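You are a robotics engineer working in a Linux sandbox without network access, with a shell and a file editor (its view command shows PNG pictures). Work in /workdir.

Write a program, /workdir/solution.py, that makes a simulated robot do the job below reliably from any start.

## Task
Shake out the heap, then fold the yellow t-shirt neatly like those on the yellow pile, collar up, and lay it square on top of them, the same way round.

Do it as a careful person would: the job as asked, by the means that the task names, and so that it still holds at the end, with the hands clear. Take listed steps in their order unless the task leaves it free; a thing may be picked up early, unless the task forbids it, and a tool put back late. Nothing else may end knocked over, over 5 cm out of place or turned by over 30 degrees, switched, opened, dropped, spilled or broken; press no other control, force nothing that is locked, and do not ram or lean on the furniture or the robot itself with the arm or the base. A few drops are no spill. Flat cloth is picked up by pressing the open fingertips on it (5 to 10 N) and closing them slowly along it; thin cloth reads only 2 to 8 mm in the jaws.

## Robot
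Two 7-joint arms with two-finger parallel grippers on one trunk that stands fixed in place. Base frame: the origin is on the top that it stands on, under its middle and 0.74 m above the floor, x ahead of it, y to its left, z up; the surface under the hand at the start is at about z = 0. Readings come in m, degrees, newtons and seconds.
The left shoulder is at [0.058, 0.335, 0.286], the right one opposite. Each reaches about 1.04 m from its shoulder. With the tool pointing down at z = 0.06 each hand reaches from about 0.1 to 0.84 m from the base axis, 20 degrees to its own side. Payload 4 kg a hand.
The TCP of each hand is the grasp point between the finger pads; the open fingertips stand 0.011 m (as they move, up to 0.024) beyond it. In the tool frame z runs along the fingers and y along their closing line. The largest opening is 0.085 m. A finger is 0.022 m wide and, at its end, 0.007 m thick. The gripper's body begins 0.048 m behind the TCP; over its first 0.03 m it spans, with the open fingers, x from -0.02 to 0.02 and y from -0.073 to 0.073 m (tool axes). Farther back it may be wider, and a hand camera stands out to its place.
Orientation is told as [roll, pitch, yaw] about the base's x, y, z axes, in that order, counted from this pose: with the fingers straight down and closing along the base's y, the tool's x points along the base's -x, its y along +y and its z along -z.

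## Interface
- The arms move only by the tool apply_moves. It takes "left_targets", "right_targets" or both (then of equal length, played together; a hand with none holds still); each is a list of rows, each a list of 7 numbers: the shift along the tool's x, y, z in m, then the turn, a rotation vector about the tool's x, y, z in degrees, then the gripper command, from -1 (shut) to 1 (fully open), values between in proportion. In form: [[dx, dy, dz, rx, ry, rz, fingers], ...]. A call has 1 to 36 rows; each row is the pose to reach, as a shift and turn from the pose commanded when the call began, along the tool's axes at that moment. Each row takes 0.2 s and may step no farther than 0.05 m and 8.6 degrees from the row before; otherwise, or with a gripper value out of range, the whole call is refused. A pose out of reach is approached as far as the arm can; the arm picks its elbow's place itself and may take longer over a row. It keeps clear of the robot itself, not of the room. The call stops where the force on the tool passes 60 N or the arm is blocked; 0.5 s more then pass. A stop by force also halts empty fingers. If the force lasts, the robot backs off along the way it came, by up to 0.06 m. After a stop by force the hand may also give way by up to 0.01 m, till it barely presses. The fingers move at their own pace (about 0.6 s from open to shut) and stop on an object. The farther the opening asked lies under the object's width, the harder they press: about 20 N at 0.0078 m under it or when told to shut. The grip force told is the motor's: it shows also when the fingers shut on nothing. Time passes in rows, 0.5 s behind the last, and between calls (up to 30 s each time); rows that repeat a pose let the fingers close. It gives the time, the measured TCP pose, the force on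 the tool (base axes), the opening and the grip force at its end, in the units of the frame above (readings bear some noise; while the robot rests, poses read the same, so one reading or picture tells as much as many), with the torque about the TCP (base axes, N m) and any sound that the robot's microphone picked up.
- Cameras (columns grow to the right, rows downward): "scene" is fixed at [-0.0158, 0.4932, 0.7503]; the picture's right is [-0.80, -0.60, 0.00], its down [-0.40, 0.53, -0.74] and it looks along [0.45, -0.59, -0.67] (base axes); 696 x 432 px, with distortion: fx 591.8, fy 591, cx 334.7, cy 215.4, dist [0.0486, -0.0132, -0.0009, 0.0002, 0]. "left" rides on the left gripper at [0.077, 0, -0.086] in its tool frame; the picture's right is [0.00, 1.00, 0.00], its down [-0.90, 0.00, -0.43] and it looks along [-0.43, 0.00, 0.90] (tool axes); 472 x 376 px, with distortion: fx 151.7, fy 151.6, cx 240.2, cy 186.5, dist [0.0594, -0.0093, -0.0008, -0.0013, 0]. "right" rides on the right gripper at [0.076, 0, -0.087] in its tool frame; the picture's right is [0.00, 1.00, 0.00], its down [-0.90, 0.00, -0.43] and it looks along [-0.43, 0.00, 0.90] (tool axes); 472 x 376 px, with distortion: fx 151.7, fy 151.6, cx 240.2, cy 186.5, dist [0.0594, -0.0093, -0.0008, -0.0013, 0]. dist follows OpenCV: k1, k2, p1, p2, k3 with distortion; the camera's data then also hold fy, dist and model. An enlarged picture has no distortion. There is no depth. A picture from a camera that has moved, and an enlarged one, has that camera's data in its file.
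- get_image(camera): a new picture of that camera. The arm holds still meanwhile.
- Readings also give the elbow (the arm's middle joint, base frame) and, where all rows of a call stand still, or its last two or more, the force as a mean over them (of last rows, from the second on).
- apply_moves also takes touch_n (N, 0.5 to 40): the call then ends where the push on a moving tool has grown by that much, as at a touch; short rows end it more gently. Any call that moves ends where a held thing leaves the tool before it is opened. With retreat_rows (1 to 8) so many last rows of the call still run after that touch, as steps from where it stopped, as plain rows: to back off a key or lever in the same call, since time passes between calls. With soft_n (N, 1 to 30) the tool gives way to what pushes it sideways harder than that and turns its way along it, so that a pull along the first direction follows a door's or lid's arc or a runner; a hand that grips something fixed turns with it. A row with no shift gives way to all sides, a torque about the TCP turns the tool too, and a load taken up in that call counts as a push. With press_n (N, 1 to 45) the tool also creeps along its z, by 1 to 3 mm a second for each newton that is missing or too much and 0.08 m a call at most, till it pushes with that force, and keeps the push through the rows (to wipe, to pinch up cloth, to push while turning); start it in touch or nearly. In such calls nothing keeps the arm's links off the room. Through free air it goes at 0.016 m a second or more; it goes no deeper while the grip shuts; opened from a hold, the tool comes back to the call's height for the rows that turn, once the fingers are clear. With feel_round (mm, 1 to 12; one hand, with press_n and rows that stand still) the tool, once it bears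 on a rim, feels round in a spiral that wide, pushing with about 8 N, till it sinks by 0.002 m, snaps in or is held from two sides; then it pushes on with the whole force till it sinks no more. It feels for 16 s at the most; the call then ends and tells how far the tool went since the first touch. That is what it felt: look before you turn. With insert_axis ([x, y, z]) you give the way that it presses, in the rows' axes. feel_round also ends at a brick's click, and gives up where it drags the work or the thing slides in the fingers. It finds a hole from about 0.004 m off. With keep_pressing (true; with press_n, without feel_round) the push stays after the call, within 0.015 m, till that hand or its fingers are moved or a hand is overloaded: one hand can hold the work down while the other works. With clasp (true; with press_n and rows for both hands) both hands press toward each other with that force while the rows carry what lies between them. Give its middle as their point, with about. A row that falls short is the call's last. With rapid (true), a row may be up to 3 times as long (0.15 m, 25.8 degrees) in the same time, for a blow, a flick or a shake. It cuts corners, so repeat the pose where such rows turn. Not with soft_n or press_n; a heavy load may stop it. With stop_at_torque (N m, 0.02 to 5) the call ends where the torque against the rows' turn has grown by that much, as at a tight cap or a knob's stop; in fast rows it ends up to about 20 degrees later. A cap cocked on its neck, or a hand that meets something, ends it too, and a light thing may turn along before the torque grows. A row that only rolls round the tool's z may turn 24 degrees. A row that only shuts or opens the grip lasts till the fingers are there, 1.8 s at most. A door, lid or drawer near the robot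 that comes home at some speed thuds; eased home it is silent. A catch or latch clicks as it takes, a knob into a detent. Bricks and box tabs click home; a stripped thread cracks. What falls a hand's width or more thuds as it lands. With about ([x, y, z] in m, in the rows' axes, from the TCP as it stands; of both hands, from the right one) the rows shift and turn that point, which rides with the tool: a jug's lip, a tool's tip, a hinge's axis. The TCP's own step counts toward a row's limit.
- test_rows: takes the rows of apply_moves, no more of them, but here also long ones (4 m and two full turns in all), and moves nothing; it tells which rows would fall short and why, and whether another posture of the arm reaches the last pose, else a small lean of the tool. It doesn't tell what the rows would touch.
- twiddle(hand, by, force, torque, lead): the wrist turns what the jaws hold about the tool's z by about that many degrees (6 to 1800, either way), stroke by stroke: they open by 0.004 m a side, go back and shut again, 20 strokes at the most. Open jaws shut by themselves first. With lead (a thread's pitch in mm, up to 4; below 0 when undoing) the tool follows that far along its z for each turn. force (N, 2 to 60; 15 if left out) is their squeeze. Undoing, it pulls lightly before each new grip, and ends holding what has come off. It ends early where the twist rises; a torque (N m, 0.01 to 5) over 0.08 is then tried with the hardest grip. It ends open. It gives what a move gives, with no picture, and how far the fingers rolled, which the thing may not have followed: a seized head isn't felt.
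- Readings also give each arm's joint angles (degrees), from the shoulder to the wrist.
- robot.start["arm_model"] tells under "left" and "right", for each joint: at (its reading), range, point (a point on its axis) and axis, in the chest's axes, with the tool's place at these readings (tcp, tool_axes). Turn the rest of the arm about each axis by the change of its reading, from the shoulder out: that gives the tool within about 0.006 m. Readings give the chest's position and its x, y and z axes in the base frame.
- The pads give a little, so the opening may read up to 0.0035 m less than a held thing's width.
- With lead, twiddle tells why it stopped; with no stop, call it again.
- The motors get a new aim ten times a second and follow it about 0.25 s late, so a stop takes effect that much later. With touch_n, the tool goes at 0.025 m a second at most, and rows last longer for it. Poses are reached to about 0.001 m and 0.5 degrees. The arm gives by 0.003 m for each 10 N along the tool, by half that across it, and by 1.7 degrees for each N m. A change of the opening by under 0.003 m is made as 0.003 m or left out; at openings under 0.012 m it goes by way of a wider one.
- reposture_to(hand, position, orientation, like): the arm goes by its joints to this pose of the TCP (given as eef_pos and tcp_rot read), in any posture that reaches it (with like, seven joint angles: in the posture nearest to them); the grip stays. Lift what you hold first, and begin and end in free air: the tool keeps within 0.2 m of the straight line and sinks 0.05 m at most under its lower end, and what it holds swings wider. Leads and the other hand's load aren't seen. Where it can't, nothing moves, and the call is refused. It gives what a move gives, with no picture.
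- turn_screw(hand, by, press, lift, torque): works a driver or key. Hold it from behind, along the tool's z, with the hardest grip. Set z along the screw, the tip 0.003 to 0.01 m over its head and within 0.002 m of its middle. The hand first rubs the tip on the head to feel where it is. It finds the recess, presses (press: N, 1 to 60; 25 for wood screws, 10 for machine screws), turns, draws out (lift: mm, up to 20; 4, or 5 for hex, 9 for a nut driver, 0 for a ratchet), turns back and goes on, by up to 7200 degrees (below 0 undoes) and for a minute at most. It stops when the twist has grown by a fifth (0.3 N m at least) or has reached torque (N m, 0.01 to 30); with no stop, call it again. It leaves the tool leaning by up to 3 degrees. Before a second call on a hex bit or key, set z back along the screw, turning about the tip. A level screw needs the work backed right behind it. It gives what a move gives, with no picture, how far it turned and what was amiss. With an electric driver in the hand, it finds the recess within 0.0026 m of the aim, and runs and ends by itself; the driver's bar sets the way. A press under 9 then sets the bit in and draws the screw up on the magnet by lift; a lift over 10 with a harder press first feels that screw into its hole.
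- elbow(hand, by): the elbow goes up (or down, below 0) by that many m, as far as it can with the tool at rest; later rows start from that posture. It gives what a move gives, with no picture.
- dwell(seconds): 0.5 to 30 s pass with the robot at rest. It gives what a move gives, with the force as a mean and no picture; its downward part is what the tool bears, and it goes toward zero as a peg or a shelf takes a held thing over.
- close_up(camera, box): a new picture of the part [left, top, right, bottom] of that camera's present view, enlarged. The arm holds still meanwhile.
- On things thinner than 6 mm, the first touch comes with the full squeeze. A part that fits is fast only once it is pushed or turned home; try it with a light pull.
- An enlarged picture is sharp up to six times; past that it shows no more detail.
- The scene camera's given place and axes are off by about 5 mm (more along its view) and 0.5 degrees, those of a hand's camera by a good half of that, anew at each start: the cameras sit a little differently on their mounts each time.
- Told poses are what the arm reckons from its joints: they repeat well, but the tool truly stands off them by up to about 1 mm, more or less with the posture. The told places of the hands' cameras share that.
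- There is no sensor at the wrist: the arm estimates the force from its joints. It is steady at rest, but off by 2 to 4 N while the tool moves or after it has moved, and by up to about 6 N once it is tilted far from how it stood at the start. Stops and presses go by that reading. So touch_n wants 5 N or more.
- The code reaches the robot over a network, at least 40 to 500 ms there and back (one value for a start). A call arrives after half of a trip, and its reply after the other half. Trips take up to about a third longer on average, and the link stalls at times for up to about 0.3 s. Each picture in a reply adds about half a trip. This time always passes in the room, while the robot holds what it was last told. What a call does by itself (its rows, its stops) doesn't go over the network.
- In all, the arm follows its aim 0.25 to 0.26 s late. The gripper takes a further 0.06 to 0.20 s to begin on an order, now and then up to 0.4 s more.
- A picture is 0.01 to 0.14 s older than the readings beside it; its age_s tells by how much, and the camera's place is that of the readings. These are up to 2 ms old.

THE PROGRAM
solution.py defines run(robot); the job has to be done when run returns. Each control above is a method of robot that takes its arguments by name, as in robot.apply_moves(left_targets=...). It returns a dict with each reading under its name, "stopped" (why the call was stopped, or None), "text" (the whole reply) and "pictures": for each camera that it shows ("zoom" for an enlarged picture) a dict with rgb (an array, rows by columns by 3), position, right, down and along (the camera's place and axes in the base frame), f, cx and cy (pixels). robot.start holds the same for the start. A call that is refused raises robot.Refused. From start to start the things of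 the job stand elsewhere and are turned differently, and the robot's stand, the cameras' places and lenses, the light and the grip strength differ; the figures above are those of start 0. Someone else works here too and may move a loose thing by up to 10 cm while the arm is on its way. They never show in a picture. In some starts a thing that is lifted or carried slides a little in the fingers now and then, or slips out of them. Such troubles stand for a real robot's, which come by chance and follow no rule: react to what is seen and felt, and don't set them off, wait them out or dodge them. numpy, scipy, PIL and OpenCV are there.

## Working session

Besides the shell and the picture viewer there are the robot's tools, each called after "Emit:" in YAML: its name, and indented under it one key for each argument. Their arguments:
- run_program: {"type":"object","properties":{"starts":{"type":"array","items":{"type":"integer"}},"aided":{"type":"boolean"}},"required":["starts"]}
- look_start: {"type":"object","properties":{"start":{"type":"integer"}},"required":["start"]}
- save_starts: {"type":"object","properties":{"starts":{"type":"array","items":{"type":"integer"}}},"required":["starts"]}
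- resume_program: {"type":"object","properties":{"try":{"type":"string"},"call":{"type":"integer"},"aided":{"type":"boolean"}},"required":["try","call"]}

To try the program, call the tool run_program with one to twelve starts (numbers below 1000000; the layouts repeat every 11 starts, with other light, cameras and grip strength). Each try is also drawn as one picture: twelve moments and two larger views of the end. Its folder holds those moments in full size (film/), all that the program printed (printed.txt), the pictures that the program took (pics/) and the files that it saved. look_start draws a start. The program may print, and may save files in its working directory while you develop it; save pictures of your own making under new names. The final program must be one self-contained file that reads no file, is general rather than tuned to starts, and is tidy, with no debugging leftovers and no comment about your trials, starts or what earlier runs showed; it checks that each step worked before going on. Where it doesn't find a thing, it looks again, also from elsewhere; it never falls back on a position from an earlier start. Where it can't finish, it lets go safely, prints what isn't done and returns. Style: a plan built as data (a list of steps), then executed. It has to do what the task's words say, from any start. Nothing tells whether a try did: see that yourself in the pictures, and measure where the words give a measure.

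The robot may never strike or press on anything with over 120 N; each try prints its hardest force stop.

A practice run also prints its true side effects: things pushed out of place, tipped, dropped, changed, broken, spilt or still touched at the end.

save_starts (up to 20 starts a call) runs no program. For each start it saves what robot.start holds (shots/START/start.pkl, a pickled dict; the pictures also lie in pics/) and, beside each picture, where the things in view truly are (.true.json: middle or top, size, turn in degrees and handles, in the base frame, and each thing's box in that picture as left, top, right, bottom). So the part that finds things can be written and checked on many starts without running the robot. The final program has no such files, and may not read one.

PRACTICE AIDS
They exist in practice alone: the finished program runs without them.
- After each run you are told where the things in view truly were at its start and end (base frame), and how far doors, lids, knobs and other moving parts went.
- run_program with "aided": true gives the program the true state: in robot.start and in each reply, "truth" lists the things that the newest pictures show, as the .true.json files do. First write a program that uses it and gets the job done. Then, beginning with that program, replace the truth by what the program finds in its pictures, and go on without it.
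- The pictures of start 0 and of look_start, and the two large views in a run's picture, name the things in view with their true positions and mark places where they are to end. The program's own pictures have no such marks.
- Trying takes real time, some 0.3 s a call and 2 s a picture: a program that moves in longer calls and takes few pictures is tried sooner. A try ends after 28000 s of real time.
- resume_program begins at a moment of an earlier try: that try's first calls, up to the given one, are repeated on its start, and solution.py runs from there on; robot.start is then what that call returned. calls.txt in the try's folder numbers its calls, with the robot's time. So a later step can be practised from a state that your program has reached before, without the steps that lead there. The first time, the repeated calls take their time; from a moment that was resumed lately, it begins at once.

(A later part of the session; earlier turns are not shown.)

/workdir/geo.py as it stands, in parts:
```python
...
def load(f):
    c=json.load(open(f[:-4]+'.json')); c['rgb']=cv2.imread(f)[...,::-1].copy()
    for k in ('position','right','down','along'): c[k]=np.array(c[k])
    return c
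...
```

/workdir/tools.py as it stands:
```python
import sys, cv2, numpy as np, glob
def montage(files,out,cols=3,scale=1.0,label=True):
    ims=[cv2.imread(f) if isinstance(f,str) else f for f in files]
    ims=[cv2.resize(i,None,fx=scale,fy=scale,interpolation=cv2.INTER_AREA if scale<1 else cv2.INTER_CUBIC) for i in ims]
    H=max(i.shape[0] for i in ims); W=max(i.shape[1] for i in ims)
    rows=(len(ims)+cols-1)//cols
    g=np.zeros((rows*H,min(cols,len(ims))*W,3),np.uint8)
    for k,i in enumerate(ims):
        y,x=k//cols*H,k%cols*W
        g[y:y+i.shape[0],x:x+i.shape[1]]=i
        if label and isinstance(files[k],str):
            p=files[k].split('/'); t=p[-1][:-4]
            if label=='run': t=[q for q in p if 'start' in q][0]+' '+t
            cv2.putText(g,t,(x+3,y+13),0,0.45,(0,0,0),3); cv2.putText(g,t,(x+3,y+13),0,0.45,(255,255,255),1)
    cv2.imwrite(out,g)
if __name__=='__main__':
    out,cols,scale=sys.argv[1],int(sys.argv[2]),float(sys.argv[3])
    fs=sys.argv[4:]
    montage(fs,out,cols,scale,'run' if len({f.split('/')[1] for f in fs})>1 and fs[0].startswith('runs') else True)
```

```bash
cd /workdir; cat src/f_haul.py src/g_layout.py src/h_handle.py
```

```text
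# ---------------------------------------------------------------- moving cloth, as data

THINNEST, FIRM = 0.0002, 0.001       # the least openings that tell of cloth, and of a good grip

# How to take cloth: the way out over its edge (None if any will do), the fingers' opening, their
# lean toward the cloth, the least thickness to be caught, their height, and their push in N.
Grip = namedtuple("Grip", "outward opening lean thick floor press", defaults=(None, 0.04, 0, FIRM, 0.0, 7))
# A place on the way of the gripped points, with the turn of the cloth since it was taken.
Stop = namedtuple("Stop", "points z turn lean slack", defaults=(0, (0, 0), CARRYING))
# Where and how to take cloth; way(points, hands) gives the stops that take it up and lay it down.
# On the way it may be stretched to a span.
Haul = namedtuple("Haul", "points grip way hands span", defaults=(None, None))
Hold = namedtuple("Hold", "cost hands yaws")

BITE = 0.03                          # cloth taken into the fingers at an edge
SHORTFALL = 0.02                     # of the shoulders from the hem, so that both can be taken
TIP_SPAN = 0.41                      # between the hands when they lay two far tips
TIP_LINE = 0.125                     # where far tips are laid, ahead of the middle of a place


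def route_of(stops, hold):
    """The hands' aims at the stops; a hand whose yaw is None turns as suits its arm."""
    return [{hand: aim(xy, z, natural_yaw(hand, xy) if yaw is None else yaw + stop.turn, stop.slack, lean)
             for hand, yaw, xy, z, lean in zip(hold.hands, hold.yaws, stop.points, stop.z * vec(1, 1),
                                               stop.lean + 0 * stop.points)}
            for stop in stops]


def taking(points, grip):
    """The stop at which the open fingers stand on the cloth, the inner one on its point."""
    if grip.outward is None:
        return Stop(points, grip.floor + 0.007, slack=PLUCKING)
    sine = np.sin(np.radians(grip.lean))
    return Stop(points + grip.outward * grip.opening / 2,
                grip.floor + 0.005 + (grip.opening / 2 + 0.007) * sine,
                lean=-grip.outward * grip.lean, slack=PINCHING)


def aside(hand):
    return aim(vec(0.27, 0.38 * SIDES[hand]), 0.38, 180, LOOSE)


def best_hold(haul, room):
    """The hands and yaws that do a haul with the least strain."""
    points, grip = haul.points, haul.grip
    holds = [Hold(1e4, None, None)]
    for hands in [haul.hands] if haul.hands else itertools.permutations((0, 1), len(points)):
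        if len(hands) == 2 and abs(crossing(*points[list(hands)])) > 115:
            continue
        up, down = haul.way(points, hands)
        stops = [taking(points, grip)] + up[1:] + down
        hanging = np.concatenate([stop.points for stop in stops])
        brushing = ((excess(0.08 - MAP.sample(room.from_tall, hanging)) / 0.01) ** 2).sum()
        choices = [[None]] * len(hands)
        if grip.outward is not None:
            for k, hand in enumerate(hands):
                naturals = vec(*(natural_yaw(hand, (stop.points - WRIST * np.sin(np.radians(stop.lean)))[k])
                                 - stop.turn for stop in stops))
                yaws = wrapped(bearing(grip.outward + 0 * points)[k] + SIDES * 90, naturals.mean())
                twists = abs(yaws[:, None] - naturals).max(1)
                choices[k] = yaws[twists <= max(twists.min(), 165)]
        for yaws in itertools.product(*choices):
            if not cameras_meet(points, yaws):
                route = route_of(stops, Hold(0, hands, yaws))
                aims = [[stage.get(hand) or aside(hand) for hand in (0, 1)] for stage in route]
                path, cost = fit_path(aims, partial(strain, room=room), 0.3)
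                holds.append(Hold(cost + brushing + (8 * excess(strain(path, room).max() - 2)) ** 2,
                                  hands, yaws))
    return min(holds, key=lambda hold: hold.cost)


def cameras_meet(points, yaws):
    """Whether two hands near one another have their cameras on the sides that face each other."""
    return (None not in yaws and len(points) == 2 and span_of(points) < 0.2
            and (toward(vec(*yaws)) @ (points[0] - points[1]) * SIDES > 0).all())


def span_of(points):
    return length(points[0] - points[1])


def widened(stops, span):
    """The stops with their two points set a span apart."""
    return [stop._replace(points=stop.points.mean(0) + unit(stop.points - stop.points.mean(0)) * span / 2)
            for stop in stops]


def uncrossed(points, hands):
    """Two points in the order in which the hands reach them without crossing."""
    return points if abs(crossing(*points[list(hands)])) < 90 else points[::-1]


def swing(start, end, z, hands, lean=vec(0, 0)):
    """Stops that carry two points to two others, turning so that the arms do not cross."""
    middles = vec(start.mean(0), end.mean(0))
    lines = vec(start[0] - start[1], end[0] - end[1])
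    crossed = vec(*(crossing(*points[list(hands)]) for points in (start, end)))
    naturals = bearing(lines) - crossed
    turn = crossed[1] - crossed[0] + wrapped(naturals[1] - naturals[0])
    count = int(abs(turn) / 30) + 1
    stops = []
    for part in np.arange(1, count + 1) / count:
        share = vec(1 - part, part)
        half = toward(bearing(lines[0]) + turn * part) * (share @ length(lines)) / 2
        stops.append(Stop(share @ middles + SIDES[:, None] * half, z, turn * part, lean * part))
    return stops


def lifting(points, inward, z):
    """Stops that peel cloth off the table until it hangs, moving a little toward its middle."""
    return [Stop(points + inward * 0.4, z * 0.4), Stop(points + inward * 0.9, z)]


def laying(points, inward, depth, floor, turn, pointing, drag=0.03, leans=(0, 15, 30)):
    """Stops that lay hanging cloth down, so that it trails inward from the points."""
    return [Stop(points + inward * (depth + drag), floor + depth, turn, pointing * leans[0]),
            Stop(points + inward * depth * 0.35, floor + depth * 0.3, turn, pointing * leans[1]),
            Stop(points, floor + 0.012, turn, pointing * leans[2], LAYING)]


def trailing(point, grip, zone, side, depth):
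    """The haul that lifts the shirt by one point and lays it across the zone as a strip."""
    end, inward = zone.at(0.07, vec(side * (depth / 2 - 0.04))), across(toward(zone.angle)) * -side

    def way(points, hands):
        return ([Stop(points, 0.2), Stop(points, depth), Stop(zone.at(0.04, vec(0)), depth)],
                laying(end, inward, depth - 0.08, 0.0, 0, inward))
    return Haul(point[None], grip, way)


def spreading(points, grip, centre, ends, goal, depth, hands, longest, sideways=False):
    """The haul that lifts the shirt by two points and lays it down in a goal.

    ends(hands) gives the points at which the hands are to end if the cloth lets them part so far.
    The fingers end pointing along the cloth, or sideways toward one another.
    """
    def way(start, order):
        end, z = ends(order), depth + 0.04
        inward = goal.centre - end.mean(0)
        span = np.clip(span_of(start) - 0.01, 0.17, span_of(end) - 0.02)
        up = lifting(start, centre - start.mean(0), z)
        up += swing(up[-1].points, widened([Stop(end + inward, z)], span)[0].points, z, order)
        pointing = unit(end.mean(0) - end if sideways else inward)
        return up, laying(end, unit(inward), depth, 0.0, up[-1].turn, pointing)
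    return Haul(points, grip, way, hands, longest)


def by_tips(points, centre, zone, depth=0.32):
    ends = zone.at(TIP_LINE, SIDES * TIP_SPAN / 2)
    return spreading(points, Grip(), centre, partial(uncrossed, ends), zone, depth, None, 0.45)


def by_hem(corners, shirt, goal, hands, flip):
    """The haul that lays a shirt by the corners of its hem.

    Held at the side seams, both plies lie even, but only a grip over the hem lets them turn over.
    """
    ahead, outward = toward(shirt.angle), SIDES[:, None] * across(toward(shirt.angle))
    if flip:
        points, grip, span = corners + ahead * 0.022 - outward * 0.012, Grip(-ahead, 0.032), 0.275
    else:
        points, grip, span = corners + ahead * 0.02 - outward * 0.024, Grip(outward, 0.032), 0.262
    ends = goal.at(0.018 - HALF_LENGTH, (-SIDES if flip else SIDES) * span / 2)
    return spreading(points, grip, shirt.centre, lambda _: ends, goal, 0.38, hands, span, not flip)


def folding(points, grip, crease, floor):
    """The haul that turns a flap over, in an arc about a line through the point crease."""
    reach = (points - crease) @ grip.outward
    ends = points - 2 * reach[:, None] * grip.outward

    def way(start, hands):
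        stops = []
        for part in np.linspace(0, 1, 7)[1:]:
            gone = (1 - np.cos(np.pi * part)) / 2
            z = (floor + 0.004) * gone + 0.78 * reach * np.sin(np.pi * part)
            stops.append(Stop(start + (ends - start) * gone, z, 0, grip.outward * 36 * part, LAYING))
        return stops[:3], stops[3:]
    return Haul(points, grip, way)


def side_fold(shirt, side, cuff):
    outward = across(toward(shirt.angle)) * side
    points = vec(shirt.at(0.018 - HALF_LENGTH, side * HALF_WIDTH), cuff) - outward * BITE
    return folding(points, Grip(outward, 0.036), shirt.at(0, side * FOLD_LINE), 0.008)


def half_fold(strip, hem=-HALF_LENGTH, shoulders=0.172):
    """The haul that lays the shoulders just short of the hem."""
    points = strip.at(shoulders - vec(0.032, 0.032), SIDES * STRIP_GRIP)
    crease = strip.at(np.mean(hem + shoulders + SHORTFALL) / 2)
    return folding(points, Grip(toward(strip.angle), 0.04), crease, 0.014)


def transfer(bundle, pile, hem=0.09, depth=0.165):
    """The haul that takes a folded shirt by its hem and shoulders and lays it on the pile."""
    grip = Grip(toward(bundle.angle), 0.042, 7, 0.005)
    back, z = -toward(pile.angle), PILE_TOP + depth + 0.05

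    def way(start, hands):
        end = pile.at(PILE_SIZE[0] / 2 - 0.042, SIDES * span_of(start) / 2)
        up = lifting(start, -grip.outward * depth / 2, z)
        up += swing(up[-1].points, end, z, hands, back * 40)
        down = laying(end, back, depth, PILE_TOP + 0.01, up[-1].turn, back, 0.0, (50, 45, 40))
        return up + [down[0]._replace(z=z)], down
    return Haul(bundle.at(hem - SHORTFALL - BITE, SIDES * STRIP_GRIP), grip, way)


# ---------------------------------------------------------------- where to work

class Layout:
    """Chooses where and which way round the shirt is to lie."""

    EXTRA_LAY = 12                   # the cost of taking it up by the hem once more
    FLIP = 8                         # and of turning it over on the way
    # Points on one half of a shirt's rim, and within it.
    RIM = vec((-0.195, 0.05), (-0.195, 0.1), (-0.195, 0.146), (-0.14, 0.146), (-0.08, 0.146),
              (-0.02, 0.146), (0.025, 0.19), (0.1, 0.225), (0.135, 0.17), (0.16, 0.12),
              (0.195, 0.05), (-0.1, 0.04), (0.05, 0.04))
    # Where the two hands pass while they open it, and while they lay it by the hem and fold it.
    OPENING = [((ahead, left), (ahead, -left))
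               for ahead, left in ((-0.2, 0.22), (-0.08, 0.205), (0.02, 0.205), (0.125, 0.205), (-0.18, 0.13))]
    FOLDING = ([((ahead, left), (ahead, -left))
                for ahead, left in ((-0.18, 0.13), (0.22, 0.13), (-0.18, 0.072), (0.16, 0.072))]
               + [((-0.18, side * hem), (0.07, side * cuff))
                  for side in SIDES for hem, cuff in ((0.13, 0.205), (0.05, 0))])

    def __init__(self, room, pile):
        self.room, self.pile = room, pile
        self.zone = min(self.candidates(self.OPENING, 8), key=self.opening)
        self.places = self.candidates(self.FOLDING, 18)
        cramping = np.concatenate([self.cramping(place) for place in self.places])
        self.holding = np.array([self.hem_holds(place, place) for place in self.places])
        # What is still to pay from each place, lying face down (0) or face up (1).
        self.rest = np.array([(self.finishing(place), 1e4) for place in self.places])
        for _ in range(2):
            for face in (0, 1):
                again = self.holding + [self.onward(order, face, self.rest).min() for order in (0, 1)]
                self.rest[:, face] = np.minimum(self.rest[:, face],
                                                again.min(1) + cramping + self.EXTRA_LAY)

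    def candidates(self, passes, count):
        """The places that look best by a rough reckoning, at most one for each direction."""
        ticks = np.arange(0.2, 0.66, 0.01), np.arange(-0.4, 0.41, 0.01)
        centres = np.stack(np.meshgrid(*ticks), -1).reshape(-1, 2)
        ranked = []
        for angle in range(0, 360, 15):
            effort = self.cramping(Place(centres, angle)) + self.reaching(Place(centres, angle), passes)
            ranked.append((effort.min(), Place(centres[effort.argmin()], angle)))
        ranked.sort(key=lambda entry: entry[0])
        return [place for effort, place in ranked[:count] if effort < 3 * ranked[0][0] + 60]

    def cramping(self, place):
        """The cost of a shirt's nearness to other things, above all to the pile."""
        cost = 0
        for (ahead, left), side in itertools.product(self.RIM, SIDES):
            xy = np.atleast_2d(place.at(ahead, side * left))
            from_pile = (abs(self.pile.local(xy)) - PILE_SIZE / 2).max(-1)
            cost = cost + ((excess(0.025 - MAP.sample(self.room.from_clutter, xy)) / 0.014) ** 2
                           + (excess(0.035 - from_pile) / 0.012) ** 2)
        return cost

    def reaching(self, place, passes):
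        """A rough cost of the hands' passing pairs of points in a place."""
        def one(hand, xy):
            reach = length(xy - SHOULDERS[hand, :2])
            tall = np.minimum(MAP.sample(self.room.from_tall, xy),
                              MAP.sample(self.room.from_walls, xy) + 0.03)
            return ((excess(reach - 0.62) / 0.06) ** 2 + (excess(0.32 - reach) / 0.05) ** 2
                    + (excess(0.15 - tall) / 0.04) ** 2 + (excess(0.1 - tall) / 0.01) ** 2
                    + (excess(0.13 - trunk_distance(raised(xy, 0.08))) / 0.025) ** 2)

        def both(left, right):
            return one(0, left) + one(1, right) + (excess(abs(crossing(left, right)) - 60) / 20) ** 2

        pairs = [[np.atleast_2d(place.at(*point)) for point in pair] for pair in passes]
        return sum(np.minimum(both(a, b), both(b, a)) for a, b in pairs)

    def opening(self, zone):
        """The cost of working a shirt open in a zone."""
        tips = by_tips(zone.at(TIP_LINE, SIDES * TIP_SPAN / 2), zone.centre, zone)
        return (1.5 * (self.cramping(zone) + self.reaching(zone, self.OPENING)).item()
                + best_hold(tips, self.room).cost + min(self.hem_holds(zone, zone)) / 2
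                + (zone.centre[1] / 0.08) ** 2)

    def hem_holds(self, shirt, goal):
        """The costs of laying a shirt in a goal by its hem, in either order of the hands."""
        corners = shirt.at(-HALF_LENGTH, SIDES * HALF_WIDTH)
        return [best_hold(by_hem(corners, shirt, goal, hands, False), self.room).cost
                for hands in ((0, 1), (1, 0))]

    def finishing(self, shirt):
        """The cost of folding a shirt that lies face down, and of taking it to the pile."""
        hauls = [side_fold(shirt, side, shirt.at(0.085, side * 0.2)) for side in SIDES]
        hauls += [half_fold(shirt), transfer(Place(shirt.at(-0.105), shirt.angle + 180), self.pile)]
        return self.cramping(shirt).item() + sum(best_hold(haul, self.room).cost for haul in hauls)

    def onward(self, order, face, rest):
        """The costs of a lay in each place with each face, for a face and an order of the hands."""
        return self.holding[:, [order ^ face, order ^ face ^ 1]] + self.FLIP * (np.arange(2) != face) + rest

    def next_lay(self, corners, shirt, face):
        """The cost and haul of the best lay by the hem's corners. The face may be unknown (None)."""
        rest = self.rest if face is not None else self.rest.mean(1, keepdims=True) * vec(1, 1)
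        face, choices = face or 0, []
        for order in (0, 1):
            costs = self.onward(order, face, rest)
            for index, new_face in zip(*np.unravel_index(costs.argsort(None)[:5], costs.shape)):
                flip = new_face != face
                haul = by_hem(corners, shirt, self.places[index], (order, 1 - order), flip)
                choices.append((best_hold(haul, self.room).cost + self.FLIP * flip + rest[index, new_face], haul))
        return min(choices, key=lambda choice: choice[0])

# ---------------------------------------------------------------- moving cloth, by hand

class Handler(Arms):
    """Looks at cloth, takes it, stretches and shakes it and lets it go."""

    TAUT = 4.5                       # the pull of stretched cloth on both hands together, in N

    def travel(self, goals, opening=None, clear=0.13):
        """Rises, crosses over and comes down at {hand: aim}. A hand without an aim stands aside."""
        route = [{}, {}, {}, {}]
        for hand, now in enumerate(self.poses()):
            goal = goals.get(hand) or aside(hand)
            up, over = (vec(*pose[:2], max(pose[2], clear), *pose[3:]) for pose in (now, goal.pose))
            aims = (Aim(up, CARRYING), Aim((up + over) / 2, LOOSE),
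                    Aim(over, np.maximum(goal.slack, CARRYING)), goal)
            for stage, one in zip(route, aims):
                stage[hand] = one
        self.go(route, opening=opening)

    def viewpoint(self, target, distance):
        """The hand and pose from which a camera looks best at a point on the table."""
        now, choices = self.poses(), []
        for hand, tilt, turn in itertools.product((0, 1), (0, -12, 12, 24, 36), range(-90, 91, 30)):
            lean = unit(target - SHOULDERS[hand, :2]) * tilt
            pose = vec(0, 0, 0, natural_yaw(hand, target) + turn, *lean)
            axes = tool_axes(pose)
            pose[:3] = raised(target, 0) - axes[2] * (distance - 0.11) - axes[0] * 0.05
            pair = np.array([pose if other == hand else aside(other).pose for other in (0, 1)])
            cost = ((strain(pair, self.room) ** 2).sum() + (tilt / 15) ** 2
                    + abs(pose[3] - now[hand, 3]) / 150)
            choices.append((cost, hand, pose))
        return min(choices, key=lambda choice: choice[0])[1:]

    def close_up(self, hand, target, radius):
        picture = self.picture(hand)
        ring = raised(target + toward(np.arange(0, 360, 30)) * radius, 0.02)
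        column, row, _ = project(picture, ring)
        height, width = picture["rgb"].shape[:2]
        box = np.clip((column.min(), row.min(), column.max(), row.max()), 0, (width, height) * 2)
        reply = self.robot.close_up(camera=HANDS[hand], box=box.astype(int).tolist())
        return reply["pictures"]["zoom"]

    def look(self, target, radius, z, other=None):
        """The outline of the yellow thing about a point; looks again until it is all in view."""
        outline = None
        for _ in range(3):
            hand, pose = self.viewpoint(target, min(0.56, 0.2 + 1.35 * radius))
            self.travel({hand: Aim(pose, VIEWING)})
            self.untwist()
            outline = find_outline(self.close_up(hand, target, radius), target, z, radius + 0.1, other)
            if outline and outline.whole:
                break
            target, radius = (outline.centre, radius + 0.04) if outline else (target, radius + 0.1)
        if not outline:
            raise Trouble("no yellow cloth is in view")
        return outline

    def openings(self, hands, opening):
        return np.where(np.isin((0, 1), hands), opening, self.opening)

    def check_hold(self, hands):
        if min(self.width(hand) for hand in hands) < THINNEST:
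            raise Trouble("a hand holds no cloth")

    def pinch(self, grip, hands, outward):
        """Presses the open fingers on the cloth and shuts them, the inner one nearly at rest."""
        start, shift = self.poses(), np.zeros((2, 6))
        shift[:, :2] = 0.2 * tool_axes(start)[:, 1, :2] if grip.outward is None else -0.6 * outward
        shift[:, 2] = -np.sin(np.radians(grip.lean))
        shares = [0, 0, 0, 0, 0.2, 0.4, 0.6, 0.8, 1, 1, 1]
        self.play([start + shift * share * grip.opening / 2 for share in shares],
                  [self.openings(hands, grip.opening * (1 - share)) for share in shares],
                  hands, **({"press_n": grip.press} if grip.press else {}))

    def take(self, points, grip, hold):
        """Takes hold of the cloth; a hand that misses it tries farther in. Gives the gripped points."""
        self.travel(route_of([taking(points, grip)], hold)[0], self.openings(hold.hands, grip.opening))
        start, hands, outward = self.poses(), hold.hands, np.zeros((2, 2))
        if grip.outward is not None:
            outward[list(hands)] = grip.outward
        for tries in (1, 2, 3):
            self.pinch(grip, hands, outward)
            hands = tuple(hand for hand in hands if self.width(hand) < (grip.thick if tries < 3 else FIRM))
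            if not hands:
                return self.gripped(hold)
            if tries == 3 or not grip.press:
                raise Trouble("a hand caught no cloth")
            grip = grip._replace(opening=grip.opening + 0.008)
            start[:, :2] -= outward * 0.005
            over = start + vec(0, 0, 0.015, 0, 0, 0)
            self.play([over] * 3 + [start], self.openings(hands, grip.opening), hands)

    def gripped(self, hold):
        return self.poses()[list(hold.hands), :2]

    def carry(self, stops, hold, **options):
        self.check_hold(hold.hands)
        self.go(route_of(stops, hold), **options)

    def stretch(self, longest):
        """Draws the hands apart until the cloth between them is taut. Gives the span to keep."""
        step, line = longest / 25, unit(np.subtract(*self.poses()[:, :3]))
        slack = (self.force(1) - self.force(0)) @ line
        for _ in range(16):
            poses = self.poses()
            span = length(np.subtract(*poses[:, :3]))
            if span > longest - step / 2 or (self.force(1) - self.force(0)) @ line - slack > self.TAUT:
                break
            poses[:, :3] += SIDES[:, None] * line * step / 2
            self.go([{hand: Aim(pose, LAYING) for hand, pose in enumerate(poses)}], rest=1)
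        return span - step / 2

    def shake(self, hands):
        """Jerks the cloth: up and down in one hand, to and fro between two."""
        start, strokes = self.poses(), np.zeros((2, 2, 6))
        strokes[:, hands, 2] = -0.08 if len(hands) == 1 else -0.03
        if len(hands) == 2:
            strokes[..., :2] = 0.07 * SIDES[:, None, None] * across(unit(np.subtract(*start[:, :2])))
        stroke = strokes[(strain(start + strokes, self.room) ** 2).sum(-1).argmin()]
        self.play([start + stroke * share for share in (1, 0, 1, 0, 1, 0, 0)], hands=hands, rapid=True)

    def let_go(self, hands, opening=0.03):
        """Opens with the lower finger at rest, and draws the fingers out along their length."""
        start = self.poses()
        _, closing, forward = np.moveaxis(tool_axes(start), 1, 0)
        upper = np.c_[closing * np.clip(closing[:, 2:] * 5, -1, 1) * opening / 2, np.zeros((2, 3))]
        self.play([start + upper * share for share in (0.5, 1, 1)], self.openings(hands, opening), hands)
        back = start + upper - np.c_[forward * 0.04, np.zeros((2, 3))]
        self.go([{hand: Aim(back[hand] + vec(0, 0, z, 0, 0, 0), slack) for hand in hands}
                 for z, slack in ((0.004, LAYING), (0.06, CARRYING))], speed=0.6)
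```

```bash
cd /workdir; cat src/i_job.py; cat hooks.py dev_main.py build.sh
```

```text
# ---------------------------------------------------------------- the job

# Where the hands look round from: x, distance from the middle, turn and forward lean.
STATIONS = vec((0.3, 0.24, 120, 0), (0.3, 0.24, 50, 0), (0.3, 0.26, 0, 26), (0.3, 0.17, 0, 26),
               (0.23, 0.215, 0, 26))
EASY, HARDEST = 70, 900              # costs of holds
MOST_LIFTS = 16


class Job:
    """What is known of the room and the shirt, and the steps that change it."""

    def __init__(self, robot):
        self.arms = Handler(robot)
        self.pile = self.layout = None
        self.centre = None           # where the shirt is thought to be
        self.left_at = None          # the points at which it was last let go
        self.shirt = None            # its place, once it lies flat
        self.outline = None          # and its outline then
        self.surveys = 0

    def survey(self):
        arms = self.arms
        start, pictures = arms.poses(), []
        arms.go([{hand: aim(pose[:2], max(pose[2], 0.34), pose[3], CARRYING)
                  for hand, pose in enumerate(start)}])
        self.surveys += 1
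        for x, y, turn, lean in STATIONS + (self.surveys - 1) * vec(-0.02, 0.06, 15, 0):
            arms.go([{hand: aim(vec(x, y * SIDES[hand]), 0.43, 180 + np.sign(start[hand, 3] - 180) * turn,
                                (0.01, 0.01, 10, 8, 8), (lean, 0)) for hand in (0, 1)}])
            pictures += [arms.picture(hand) for hand in (0, 1)]
        things = yellow_things(pictures)
        points = np.concatenate([surface_points(pictures[4 + hand::2]) for hand in (0, 1)])
        arms.room = Room(pictures, points, np.any(things, 0))
        for thing in things[:2]:
            outline = arms.look(MAP.xy[thing].mean(0), 0.17, 0.03)
            pile = as_folded(outline, PILE_TOP, 0.04)
            if pile:
                self.pile = pile
            else:
                self.centre = outline.centre
        if self.pile is None or self.centre is None:
            raise Trouble("the pile and the heap were not both found")
        arms.room.set_pile(self.pile)
        self.layout = Layout(arms.room, self.pile)

    def look(self, radius=0.29, z=0.005):
        outline = self.arms.look(self.centre, radius, z, self.pile)
        self.centre = outline.centre
        return outline

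    def take(self, *choices):
        """Takes hold for the easiest haul of the first list of hauls that has an easy one.

        Gives the haul, the hold, and the stops that take the cloth up and lay it down.
        """
        tried = []
        for hauls in choices:
            tried += [(best_hold(haul, self.arms.room), haul) for haul in hauls]
            hold, haul = min(tried, key=lambda pair: pair[0].cost)
            if hold.cost < EASY:
                break
        if hold.cost > HARDEST:
            raise Trouble("the cloth lies where the hands cannot take it")
        return (haul, hold, *haul.way(self.arms.take(haul.points, haul.grip, hold), hold.hands))

    def shake_and_lay(self, haul, hold, up, down):
        """Lifts the shirt, stretches it if two hands hold it, shakes it and lays it down again."""
        arms = self.arms
        self.centre = up[-1].points.mean(0)
        arms.carry(up, hold)
        if haul.span:
            down = widened(down, min(arms.stretch(haul.span), span_of(down[0].points)))
        arms.shake(hold.hands)
        arms.carry(down, hold)
        self.left_at = arms.gripped(hold)
        self.centre = (down[0].points + down[-1].points).mean(0) / 2
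        arms.let_go(hold.hands)

    def lift(self, *choices):
        self.shake_and_lay(*self.take(*choices))

    def by_one(self, points, grip=Grip(), depth=0.5):
        return [trailing(point, grip, self.layout.zone, side, depth) for point in points for side in SIDES]

    def shake_out(self):
        """Lifts the shirt by its middle, from the table or from the pile, and shakes it."""
        on_pile = length(self.centre - self.pile.centre) < 0.08
        for floor in PILE_TOP + vec(0.014, 0.008, 0.003) if on_pile else (0.033, 0.02, 0.008):
            try:
                self.lift(self.by_one([self.centre], Grip(opening=0.055, floor=floor, press=0), 0.45))
                return
            except Trouble:
                self.put_down()
                if not on_pile:
                    self.look(0.2, 0.03)
        raise Trouble("the heap was not caught")

    def open_further(self, outline, history):
        """Lifts the shirt by two far tips; by one if it is bunched or two have gained nothing."""
        history.append((len(self.left_at), outline.area))
        hands, areas = zip(*history)
        far = outline.inside(outline.farthest(length(outline.edge - self.left_at.mean(0))))
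        tips = vec(*(outline.inside(tip) for tip in next_tips(outline, self.left_at)))
        bunched = hands[-1] == 1 and hands[-2:] != (1, 1) and span_of(tips) < 0.37
        stuck = hands[-3:] == (2, 2, 2) and areas[-1] < 1.08 * areas[-3]
        if bunched or stuck:
            self.lift(self.by_one([far]), self.by_one(tips))
        else:
            depth = abs((outline.edge - tips[0]) @ across(unit(tips[0] - tips[1]))).max()
            self.lift([by_tips(tips, outline.centre, self.layout.zone, np.clip(depth + 0.05, 0.32, 0.41))],
                      self.by_one(tips))

    def spread(self):
        """Works the shirt open until it lies flat and face down where it can be folded."""
        history, laid, rumpled, patience = [], False, 0, 15
        for _ in range(MOST_LIFTS):
            outline = self.look()
            hem = find_hem(outline)
            place = hem and centred(outline, hem, np.linspace(-0.17, -0.06, 9))
            face = face_of(outline, place) if hem else None
            rumpled = rumpled + laid if face is None else 0
            try:
                if not hem or rumpled == 2:
                    laid, rumpled = False, 0
                    self.open_further(outline, history)
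                    continue
                cost, haul = self.layout.next_lay(hem_corners(outline, hem), hem, face)
                if face == 0 and laid:
                    if self.layout.finishing(place) < cost + patience:
                        self.shirt, self.outline = place, outline
                        return
                    patience *= 5
                history, laid = [], True
                self.lift([haul])
            except Trouble:
                self.put_down()
        raise Trouble("the shirt did not come open")

    def fold(self, haul):
        _, hold, up, down = self.take([haul])
        self.arms.carry(up + down, hold, speed=0.6, rest=1)
        self.arms.let_go(hold.hands)

    def fold_side(self, side):
        self.fold(side_fold(self.shirt, side, cuff_of(self.outline, self.shirt, side)))
        self.outline = self.look(0.25)
        if not folded_to(self.outline, self.shirt, side):
            raise Trouble("a side is not folded straight")

    def fold_in_half(self):
        strip = centred(self.outline, self.shirt, np.linspace(-0.18, 0.12, 16))
        self.fold(half_fold(strip, *strip_ends(self.outline, strip)))
        self.centre = strip.at(-0.1)
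        self.outline = self.look(0.17, 0.01)
        self.shirt = as_folded(self.outline, 0.02, 0.03)
        if not self.shirt:
            raise Trouble("the shirt is not folded neatly")

    def find_pile_again(self):
        for radius in (0.15, 0.25):
            pile = as_folded(self.arms.look(self.pile.centre, radius, 0.03, self.shirt), PILE_TOP, 0.04)
            if pile:
                self.pile = pile
                self.arms.room.set_pile(pile)
                return
        raise Trouble("the pile is not to be seen")

    def lay_on_pile(self):
        arms = self.arms
        _, hold, up, down = self.take([transfer(self.shirt, self.pile, strip_ends(self.outline, self.shirt)[1])])
        arms.carry(up + down[:1], hold, rest=3)
        arms.carry(down[1:], hold, speed=0.55)
        self.centre = self.pile.centre
        arms.let_go(hold.hands, 0.04)
        top = as_folded(arms.look(self.pile.centre, 0.17, 0.05), PILE_TOP + 0.02, 0.03)
        if not top or length(top.centre - self.pile.centre) > 0.02 or abs(wrapped(top.angle - self.pile.angle)) > 10:
            raise Trouble("the shirt does not lie square on the pile")

    def put_down(self):
        """Lays what the hands still hold across the free table, and opens them."""
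        arms = self.arms
        shut = [hand for hand in (0, 1) if arms.opening[hand] == 0]
        with contextlib.suppress(Trouble, arms.robot.Refused):
            for hand in shut:
                if arms.width(hand) >= THINNEST and arms.poses()[hand, 2] > 0.1:
                    arms.play([arms.poses()] * 3, arms.openings([1 - hand], 0.04), [1 - hand])
                    arms.go([{hand: Aim(arms.poses()[hand], CARRYING), 1 - hand: aside(1 - hand)}])
                    hold = Hold(0, (hand,), (None,))
                    haul = self.by_one(arms.gripped(hold))[hand]
                    up, down = haul.way(haul.points, hold.hands)
                    self.shake_and_lay(haul, hold, up[1:], down)
                    return
        with contextlib.suppress(Trouble, arms.robot.Refused):
            arms.let_go(tuple(shut) or (0, 1))


# A step, and the step to go back to if it fails.
Step = namedtuple("Step", "name action arguments fallback")
SURVEY, SHAKE, SPREAD = "find the pile and the heap", "shake out the heap", "spread the shirt face down"
PLAN = [
    Step(SURVEY, Job.survey, (), SURVEY),
    Step(SHAKE, Job.shake_out, (), SHAKE),
    Step(SPREAD, Job.spread, (), SPREAD),
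    Step("fold in one side", Job.fold_side, (1,), SPREAD),
    Step("fold in the other side", Job.fold_side, (-1,), SPREAD),
    Step("fold the collar down to the hem", Job.fold_in_half, (), SPREAD),
    Step("find the pile again", Job.find_pile_again, (), "find the pile again"),
    Step("lay the shirt on the pile", Job.lay_on_pile, (), SHAKE),
]
SETBACKS = 3                         # failed steps after which the job is given up


def run(robot):
    job, names, index, setbacks = Job(robot), [step.name for step in PLAN], 0, 0
    while index < len(PLAN):
        step = PLAN[index]
        try:
            step.action(job, *step.arguments)
            index += 1
        except (Trouble, robot.Refused) as trouble:
            job.put_down()
            setbacks += 1
            if setbacks == SETBACKS:
                print(f"Not done: {', '.join(names[index:])} ({trouble}).")
                return
            index = names.index(step.fallback)
"""development logging around core"""
import os,re,time,numpy as np,cv2,pickle
import core
START=int((re.findall(r'start(\d+)',os.getcwd()) or [0])[0])
T0=time.time(); LIMIT=[1e9]
def log(*a):
    with open('log.txt','a') as f: print(*a,file=f)
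def R(v,n=3): return np.round(np.asarray(v,float),n).tolist()
class Spy:
    def __init__(s,robot): s.r=robot; s.start=robot.start; s.Refused=robot.Refused; s.n=0; s.truth=None
    def __getattr__(s,name):
        def call(**kw):
            if time.time()-T0>LIMIT[0]: raise SystemError('dev time cap')
            t=time.time()
            try: a=getattr(s.r,name)(**kw); s.n+=1
            except s.Refused as e: log('! refused',name,str(e)[:200]); raise
            if 'left_eef_pos' in a:
                extra=[l for l in a['text'].split('\n') if not re.match(r'(time_s|left_|right_|chest|left joints|right joints|stops so)',l) and l]
                rows=len(kw.get('left_targets') or kw.get('right_targets') or [])
                log(f'  #{s.n}',name[:5],rows,{k:v for k,v in kw.items() if 'targets' not in k} or '',f"t{a['time_s']} ({time.time()-t:.0f}s)",extra or '',*[f"{h[0]} {R(a[h+'_eef_pos'])} F{[round(v) for v in a[h+'_wrist_force']]} w{a[h+'_gripper_width']} J{[round(v) for v in a[h+'_joint angles']]} e{a[h+'_elbow'][2]:.2f} |".replace(', ',',') for h in core.HANDS])
            for t in a.get('truth',[]):
                if t['name']=='yellow t-shirt' and name=='close_up': s.truth=t; log(f'  #{s.n} truth',t['own_corners'],t['neck'],t['lies_open'],t['top_z'])
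            return a
        return call
import functools
from core import *
STATE={'n':0,'outline':None,'marks':[],'label':''}
def draw():
    o=STATE['outline']
    if o is None: return
    g=o.grid; rgb,_=g.view(o.picture,STATE.get('z',0.005)); im=rgb[...,::-1].copy()
    px=lambda xy:tuple(int(round(v)) for v in g.index(np.asarray(xy)[:2])[::-1])
    for xy,col in STATE['marks']: cv2.circle(im,px(xy),3,col,1)
    c=np.round(g.index(o.centre)).astype(int); h=min(150,int(g.half/g.cell)); im=cv2.copyMakeBorder(im,h,h,h,h,0)[c[0]:c[0]+2*h,c[1]:c[1]+2*h]
    im=cv2.resize(np.ascontiguousarray(im[::-1,::-1]),(300,300),interpolation=cv2.INTER_CUBIC)
    t=f"{START}.{STATE['n']} {STATE['label']}"; cv2.putText(im,t,(2,14),0,0.5,(0,0,0),3); cv2.putText(im,t,(2,14),0,0.5,(255,255,255),1)
    cv2.imwrite(f"v{STATE['n']:02d}.png",im)
def fmt(v):
    if isinstance(v,Place): return f'P({R(v.centre)},{v.angle:.0f})'
    if isinstance(v,Haul): return 'Haul'+str(v.hands)+'->'+str(R(v.way(v.points,v.hands or (0,1)[:len(v.points)])[1][-1].points,2))
    if isinstance(v,np.ndarray): return str(R(v))
    if isinstance(v,(tuple,list)): return '('+','.join(map(fmt,v))+')'
    if isinstance(v,float): return f'{v:.3f}'
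    if isinstance(v,Outline): return f'O({R(v.centre)},{v.area:.4f},{v.whole})'
    return str(v)[:40]
def trace(owner,name,before=None,after=None,quiet=False):
    f=getattr(owner,name)
    @functools.wraps(f)
    def g(*a,**k):
        if before: before(*a,**k)
        if not quiet and isinstance(owner,type): log('>',name,*[fmt(v) for v in a[1:]],k or '')
        try: r=f(*a,**k)
        except Exception as e:
            if not getattr(e,'told',0): log('!',name,repr(e)); e.told=1; STATE['label']+=' !'+str(e)[:14]; draw()
            raise
        if after: after(r,*a,**k)
        if not quiet and r is not None: log('<',name,fmt(r))
        return r
    setattr(owner,name,g)
NAMES=np.repeat('far near bend+ bend- twist tw cross apartL apartR trunk floor lean'.split(),[2,2,2,2,2,2,1,20,20,32,28,2]).tolist()+(['clutter']*16+['tall']*16+['wall']*16)*2
def install():
    def looked(o,arms,target,radius,z,*a,**k):
        STATE.update(n=STATE['n']+1,outline=o,marks=[],label='',z=z); t=getattr(arms.robot,'truth',None)
        if t: STATE['marks']=[(p,(0,0,255)) for p in t['own_corners'][:2]]+[(p,(0,200,0)) for p in t['own_corners'][2:]]+[(t['neck'],(255,255,255))]
        draw(); pickle.dump((o.picture,target,radius,z,t),open(f"o{STATE['n']:02d}.pkl",'wb'))
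    def taking(arms,points,grip,hold):
        STATE['marks']+=[(p,(255,0,0)) for p in points]
        STATE['label']+=' '+('one' if len(points)==1 else 'tips' if grip.outward is None else 'edge')+f'{hold.cost:.0f}'; draw()
    fit=core.fit_path
    def fit2(aims,straining,stiffness=1.0):
        path,c=fit(aims,straining,stiffness)
        if stiffness==1.0:
            s=strain(path,straining.keywords['room']); k,i=np.unravel_index(s.argmax(),s.shape)
            if s.max()>1.5: log('  strain',round(s.max(),1),NAMES[i],i,'at',k,'of',len(path),R(path[k],2))
        return path,c
    core.fit_path=fit2
    def ran(steps,arms,path):
        if steps<len(path)-1:
            el,ang=arms.joints.along(arms.angles(),path); s=strain(path,arms.room,el)[steps+1]; i=s.argmax()
            log('  drift',steps,'of',len(path)-1,round(s.max(),1),NAMES[i],i,R(ang[steps+1],0))
    trace(Handler,'look',after=looked); trace(Handler,'take',before=taking); trace(Handler,'stretch'); trace(Arms,'clear_run',after=ran,quiet=True)
    trace(Outline,'rectangle')
    for n in ('check_hold',): trace(Handler,n,quiet=True)
    for n in ('follow','go','play'): trace(Arms,n,quiet=True)
    trace(Job,'put_down'); trace(Job,'take',quiet=True)
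    for n in ('find_hem','face_of','as_folded','cuff_of','neckline_contrast','folded_to'): trace(core,n)
    trace(Layout,'next_lay')
    def surveyed(r,job): pickle.dump((job.arms.room,job.pile,job.centre,job.layout),open('room.pkl','wb')); log('zone',fmt(job.layout.zone))
    trace(Job,'survey',after=surveyed,quiet=True)
    for i,st in enumerate(core.PLAN):
        def act(job,*a,st=st):
            log('== STEP',st.name,'t',job.arms.reading['time_s'])
            try: getattr(job,st.action.__name__)(*a)
            except Exception as e: log('!! STEP',st.name,repr(e)); print('!!',st.name[:12],str(e)[:60]); raise
        core.PLAN[i]=st._replace(action=act)
import sys; sys.path.insert(0,'/workdir')
import core, hooks, traceback
hooks.install(); hooks.LIMIT[0]=52*60
def run(robot):
    try: core.run(hooks.Spy(robot))
    except Exception as e: hooks.log(traceback.format_exc()); print('CRASH',repr(e)[:80])
#!/bin/bash
cd /workdir && cat src/[a-z]_*.py > core.py
```

```bash
cd /workdir; cat fin.py; cat fp.py | head -60; export OMP_NUM_THREADS=1; python3 fin.py 023 139 141 144 145 137 140 142 147
```

```text
"""fin.py RUN starts.. : for each transfer: strip | bundle | final, 1 mm per px, true pile frame"""
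import sys,glob,pickle,re
from core import *
from tools import montage
PILES={0:(.256,.16,8),4:(.172,.154,3),5:(.232,.144,-22),6:(.312,.201,12),7:(.373,.265,31),8:(.315,.254,20),10:(.361,.22,7),1:(.244,.489,-29),9:(.176,.514,-6),2:(.138,.107,-59),3:(.159,.14,-39)}
ims=[]
def cut(pic,q,z,t,label,half=.14):
    g=Grid(q,half,half/140); im=np.ascontiguousarray(g.view(pic,z)[0][::-1,::-1,::-1])
    if half==.14: cv2.rectangle(im,(50,40),(230,240),(255,0,0),1)
    if t:
        for c,col in zip(t['own_corners']+[t['neck']]+t['corners'],[(0,0,255)]*2+[(0,200,0)]*2+[(255,255,255)]+[(255,0,255)]*4): cv2.circle(im,tuple(int(280-v) for v in g.index(vec(*c[:2]))[::-1]),2,col,1)
    cv2.putText(im,label,(2,12),0,.45,(0,0,0),3);cv2.putText(im,label,(2,12),0,.45,(255,255,255),1); return im
for k in sys.argv[2:] or [d.split('start')[1] for d in sorted(glob.glob(f'runs/{sys.argv[1]}_start*'))]:
    d=f'runs/{sys.argv[1]}_start{k}'; P=PILES[int(k)%11]; pile=Place(vec(*P[:2]),P[2]); step=''; n=0; last={}
    for l in open(d+'/log.txt'):
        if l.startswith('== STEP'): step=l[8:]
        if l.startswith('< look'):
            n+=1; pic,target,radius,z,t=pickle.load(open(f'{d}/o{n:02d}.pkl','rb')); lab=f"{k}.{n} {t and t['top_z']}"
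            if step.startswith('fold in the other'): strip=(pic,t,lab,find_outline(pic,target,z,.35,pile).centre)
            if step.startswith('fold the collar'):
                o=find_outline(pic,target,z,.25,pile); b=as_folded(o,.02,.1) or o.rectangle()[0]
                last=[cut(strip[0],Place(strip[3],b.angle+180),.008,strip[1],strip[2],.21),cut(pic,b,.015,t,lab)]
            if step.startswith('lay the'): ims+=last+[cut(pic,pile,.055,t,lab)]
montage(ims,'tmp/m.png',6,1)
"""fp.py RUN.. : collar end of strips with finger footprints, and the bundle that came of it"""
import sys,glob,pickle,re
from core import *
from tools import montage
ims=[]
for run in sys.argv[1:]:
  for d in sorted(glob.glob(f'runs/{run}_start*')):
    step=''; n=0; P=None
    for l in open(d+'/log.txt'):
        if l.startswith('== STEP'): step=l[8:]; P=None
        if l.startswith('< look'):
            n+=1; pic,target,radius,z,t=pickle.load(open(f'{d}/o{n:02d}.pkl','rb'))
            if step.startswith('fold the collar') and P:
                g=Grid(Place(P.at(-.245),P.angle+180),.11,.0008); b=np.ascontiguousarray(g.view(pic,.018)[0][::-1,::-1,::-1])[:170]
                ims.append(np.vstack([im,b]))
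        if l.startswith('> take') and step.startswith('fold the collar'):
            v=[float(x) for x in re.findall(r'-?\d+\.\d+',l)]; pts=vec(*v[:4]).reshape(2,2); P=Place(pts.mean(0),bearing(vec(*v[4:6]))); op=v[6]
            g=Grid(Place(P.at(-.04),P.angle),.11,.0008); im=np.ascontiguousarray(g.view(pic,.012)[0][::-1,::-1,::-1])
            px=lambda xy:(275-g.index(xy)[...,::-1]).round().astype('i4')
            for p in pts:
                for a,b in ((-.007,0),(op,op+.007)): cv2.polylines(im,[px(Place(p,P.angle).at(vec(a,b,b,a),vec(.011,.011,-.011,-.011)))],True,(255,0,0),1)
            im=im[:190]; cv2.putText(im,f'{d[-3:]}.{n}',(2,12),0,.5,(0,0,255),1)
montage(ims,'tmp/m.png',6,1)
```

View /workdir/tmp/m.png

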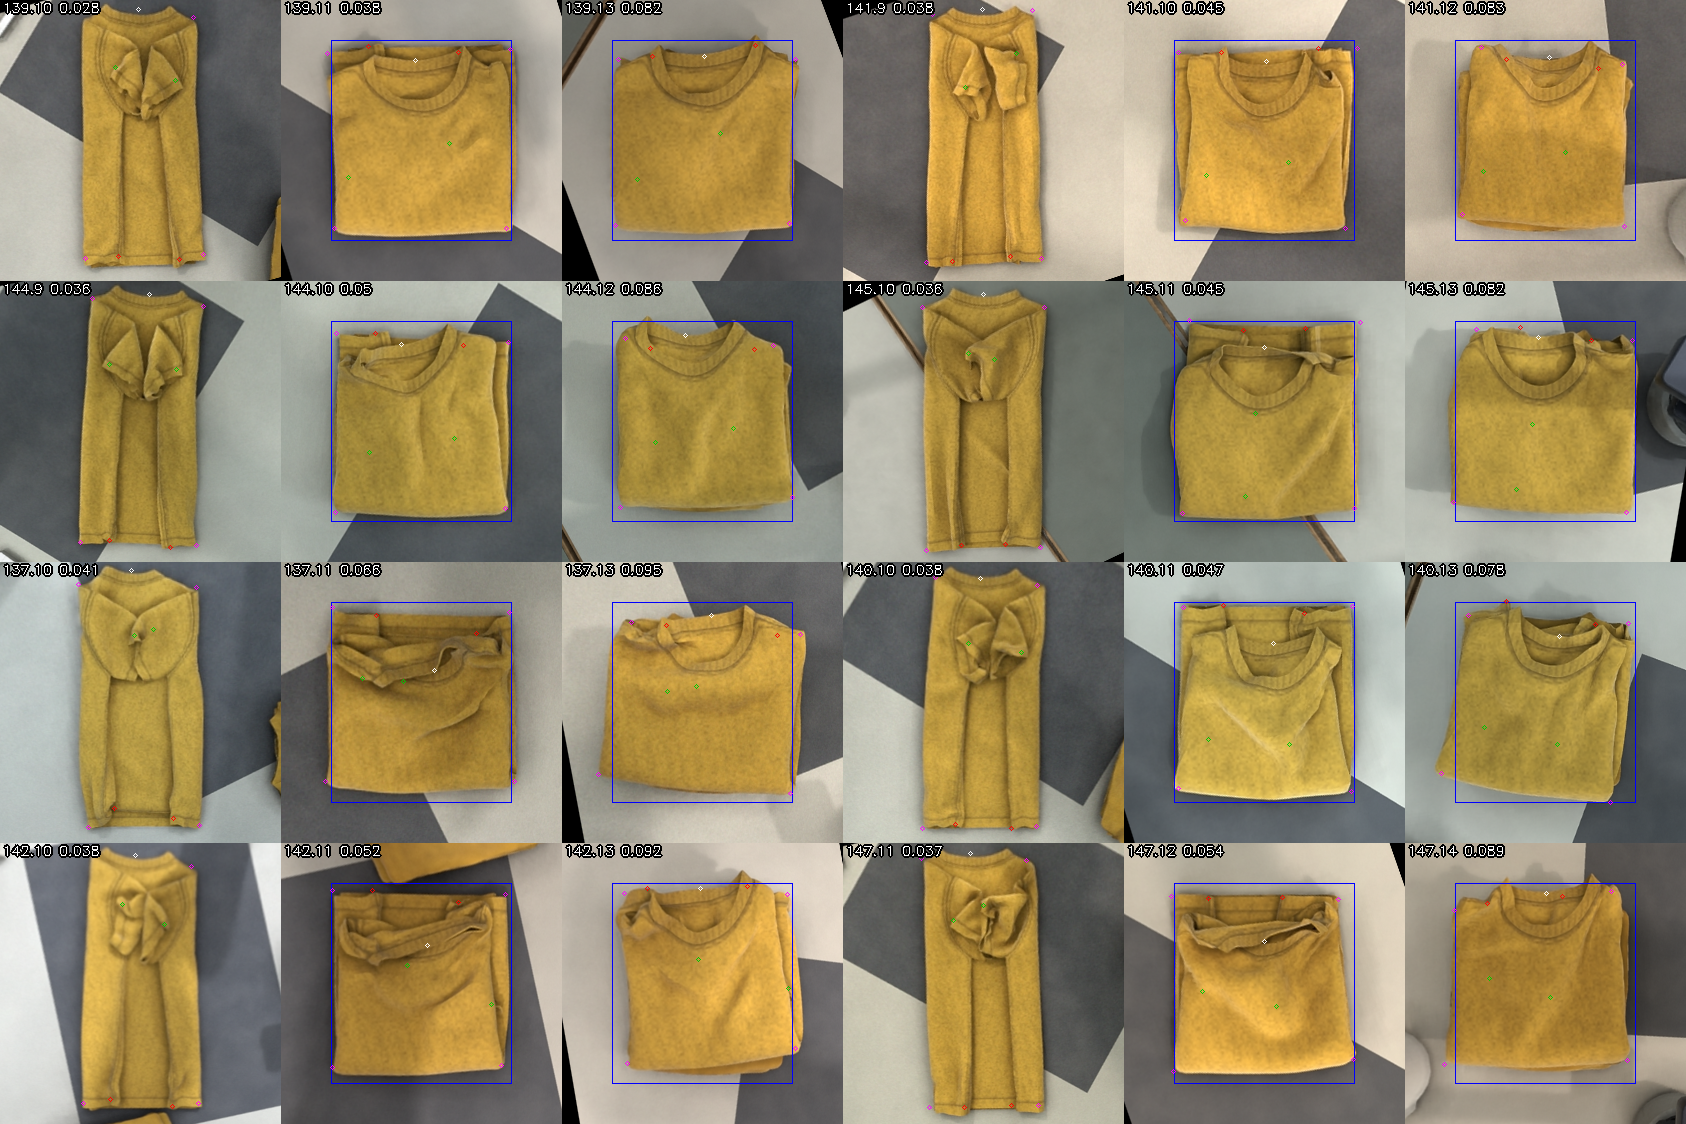

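```bash
cd /workdir; ls runs/023_start139 | head -50; ls runs/023_start139/film | head -30; python3 - <<'E'
import pickle
for k,n in ((139,13),(137,13)):
    pic,target,radius,z,t=pickle.load(open(f'runs/023_start{k}/o{n:02d}.pkl','rb'))
    print(t)
E
cat shots/0/pics/000_scene.true.json | head -80
```

```text
calls.txt
film
film.png
log.txt
o01.pkl
o02.pkl
o03.pkl
o04.pkl
o05.pkl
o06.pkl
o07.pkl
o08.pkl
o09.pkl
o10.pkl
o11.pkl
o12.pkl
o13.pkl
pics
printed.txt
room.pkl
solution.py
v01.png
v02.png
v03.png
v04.png
v05.png
v06.png
v07.png
v08.png
v09.png
v10.png
v11.png
v12.png
v13.png
00_0s.png
01_21s.png
02_72s.png
03_85s.png
04_106s.png
05_133s.png
06_159s.png
07_192s.png
08_228s.png
09_255s.png
10_303s.png
11_343s.png
{'name': 'yellow t-shirt', 'centre': [0.368, 0.263, 0.055], 'corners': [[0.346, 0.147, 0.052], [0.49, 0.226, 0.048], [0.399, 0.378, 0.056], [0.255, 0.295, 0.047]], 'top_z': 0.082, 'own_corners': [[0.419, 0.35, 0.055], [0.481, 0.268, 0.055], [0.388, 0.253, 0.051], [0.306, 0.3, 0.049]], 'lies_open': 0.27, 'neck': [0.446, 0.306, 0.061]}
{'name': 'yellow t-shirt', 'centre': [0.228, 0.142, 0.056], 'corners': [[0.258, 0.027, 0.08], [0.332, 0.18, 0.074], [0.203, 0.267, 0.05], [0.114, 0.096, 0.051]], 'top_z': 0.095, 'own_corners': [[0.316, 0.148, 0.048], [0.265, 0.049, 0.067], [0.248, 0.143, 0.048], [0.255, 0.172, 0.046]], 'lies_open': 0.29, 'neck': [0.309, 0.103, 0.06]}
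{"time_s": 0.0, "things": [{"name": "yellow t-shirt", "centre": [0.273, -0.249, 0.03], "corners": [[0.348, -0.292, 0.016], [0.357, -0.204, 0.004], [0.211, -0.156, 0.002], [0.212, -0.31, 0.005]], "top_z": 0.098, "own_corners": [[0.254, -0.194, 0.002], [0.32, -0.184, 0.002], [0.353, -0.245, 0.002], [0.246, -0.274, 0.001]], "lies_open": 0.21, "neck": [0.325, -0.247, 0.038], "box": [397, 188, 501, 287]}, {"name": "folded yellow t-shirt", "centre": [0.256, 0.16, 0.03], "size": [0.18, 0.199, 0.02], "yaw": -82.0, "tilt": 0, "foot_top_z": [0.02, 0.041], "box": [278, 333, 402, 441]}, {"name": "steel collar", "centre": [0.348, -0.42, 0.006], "size": [0.098, 0.063, 0.011], "yaw": -94.0, "tilt": 0, "foot_top_z": [0.0, 0.011], "box": [433, 158, 484, 190]}, {"name": "folded yellow t-shirt", "centre": [0.249, 0.167, 0.01], "size": [0.18, 0.199, 0.02], "yaw": -85.0, "tilt": 0, "foot_top_z": [-0.002, 0.022], "box": [380, 393, 404, 441]}, {"name": "moistener foot", "centre": [0.238, -0.42, 0.008], "size": [0.112, 0.08, 0.016], "yaw": -90.0, "tilt": 0, "foot_top_z": [0.0, 0.016], "box": [485, 175, 541, 223]}]}
```

```bash
cd /workdir; python3 - <<'E'
import cv2,numpy as np
ims=[]
for k in (139,137,142,145):
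    im=cv2.imread(f'runs/023_start{k}/film.png'); print(im.shape); ims.append(im)
cv2.imwrite('tmp/m.png',ims[0])
E
```

```text
(1000, 1280, 3)
(1000, 1280, 3)
(1000, 1280, 3)
(1000, 1280, 3)
```

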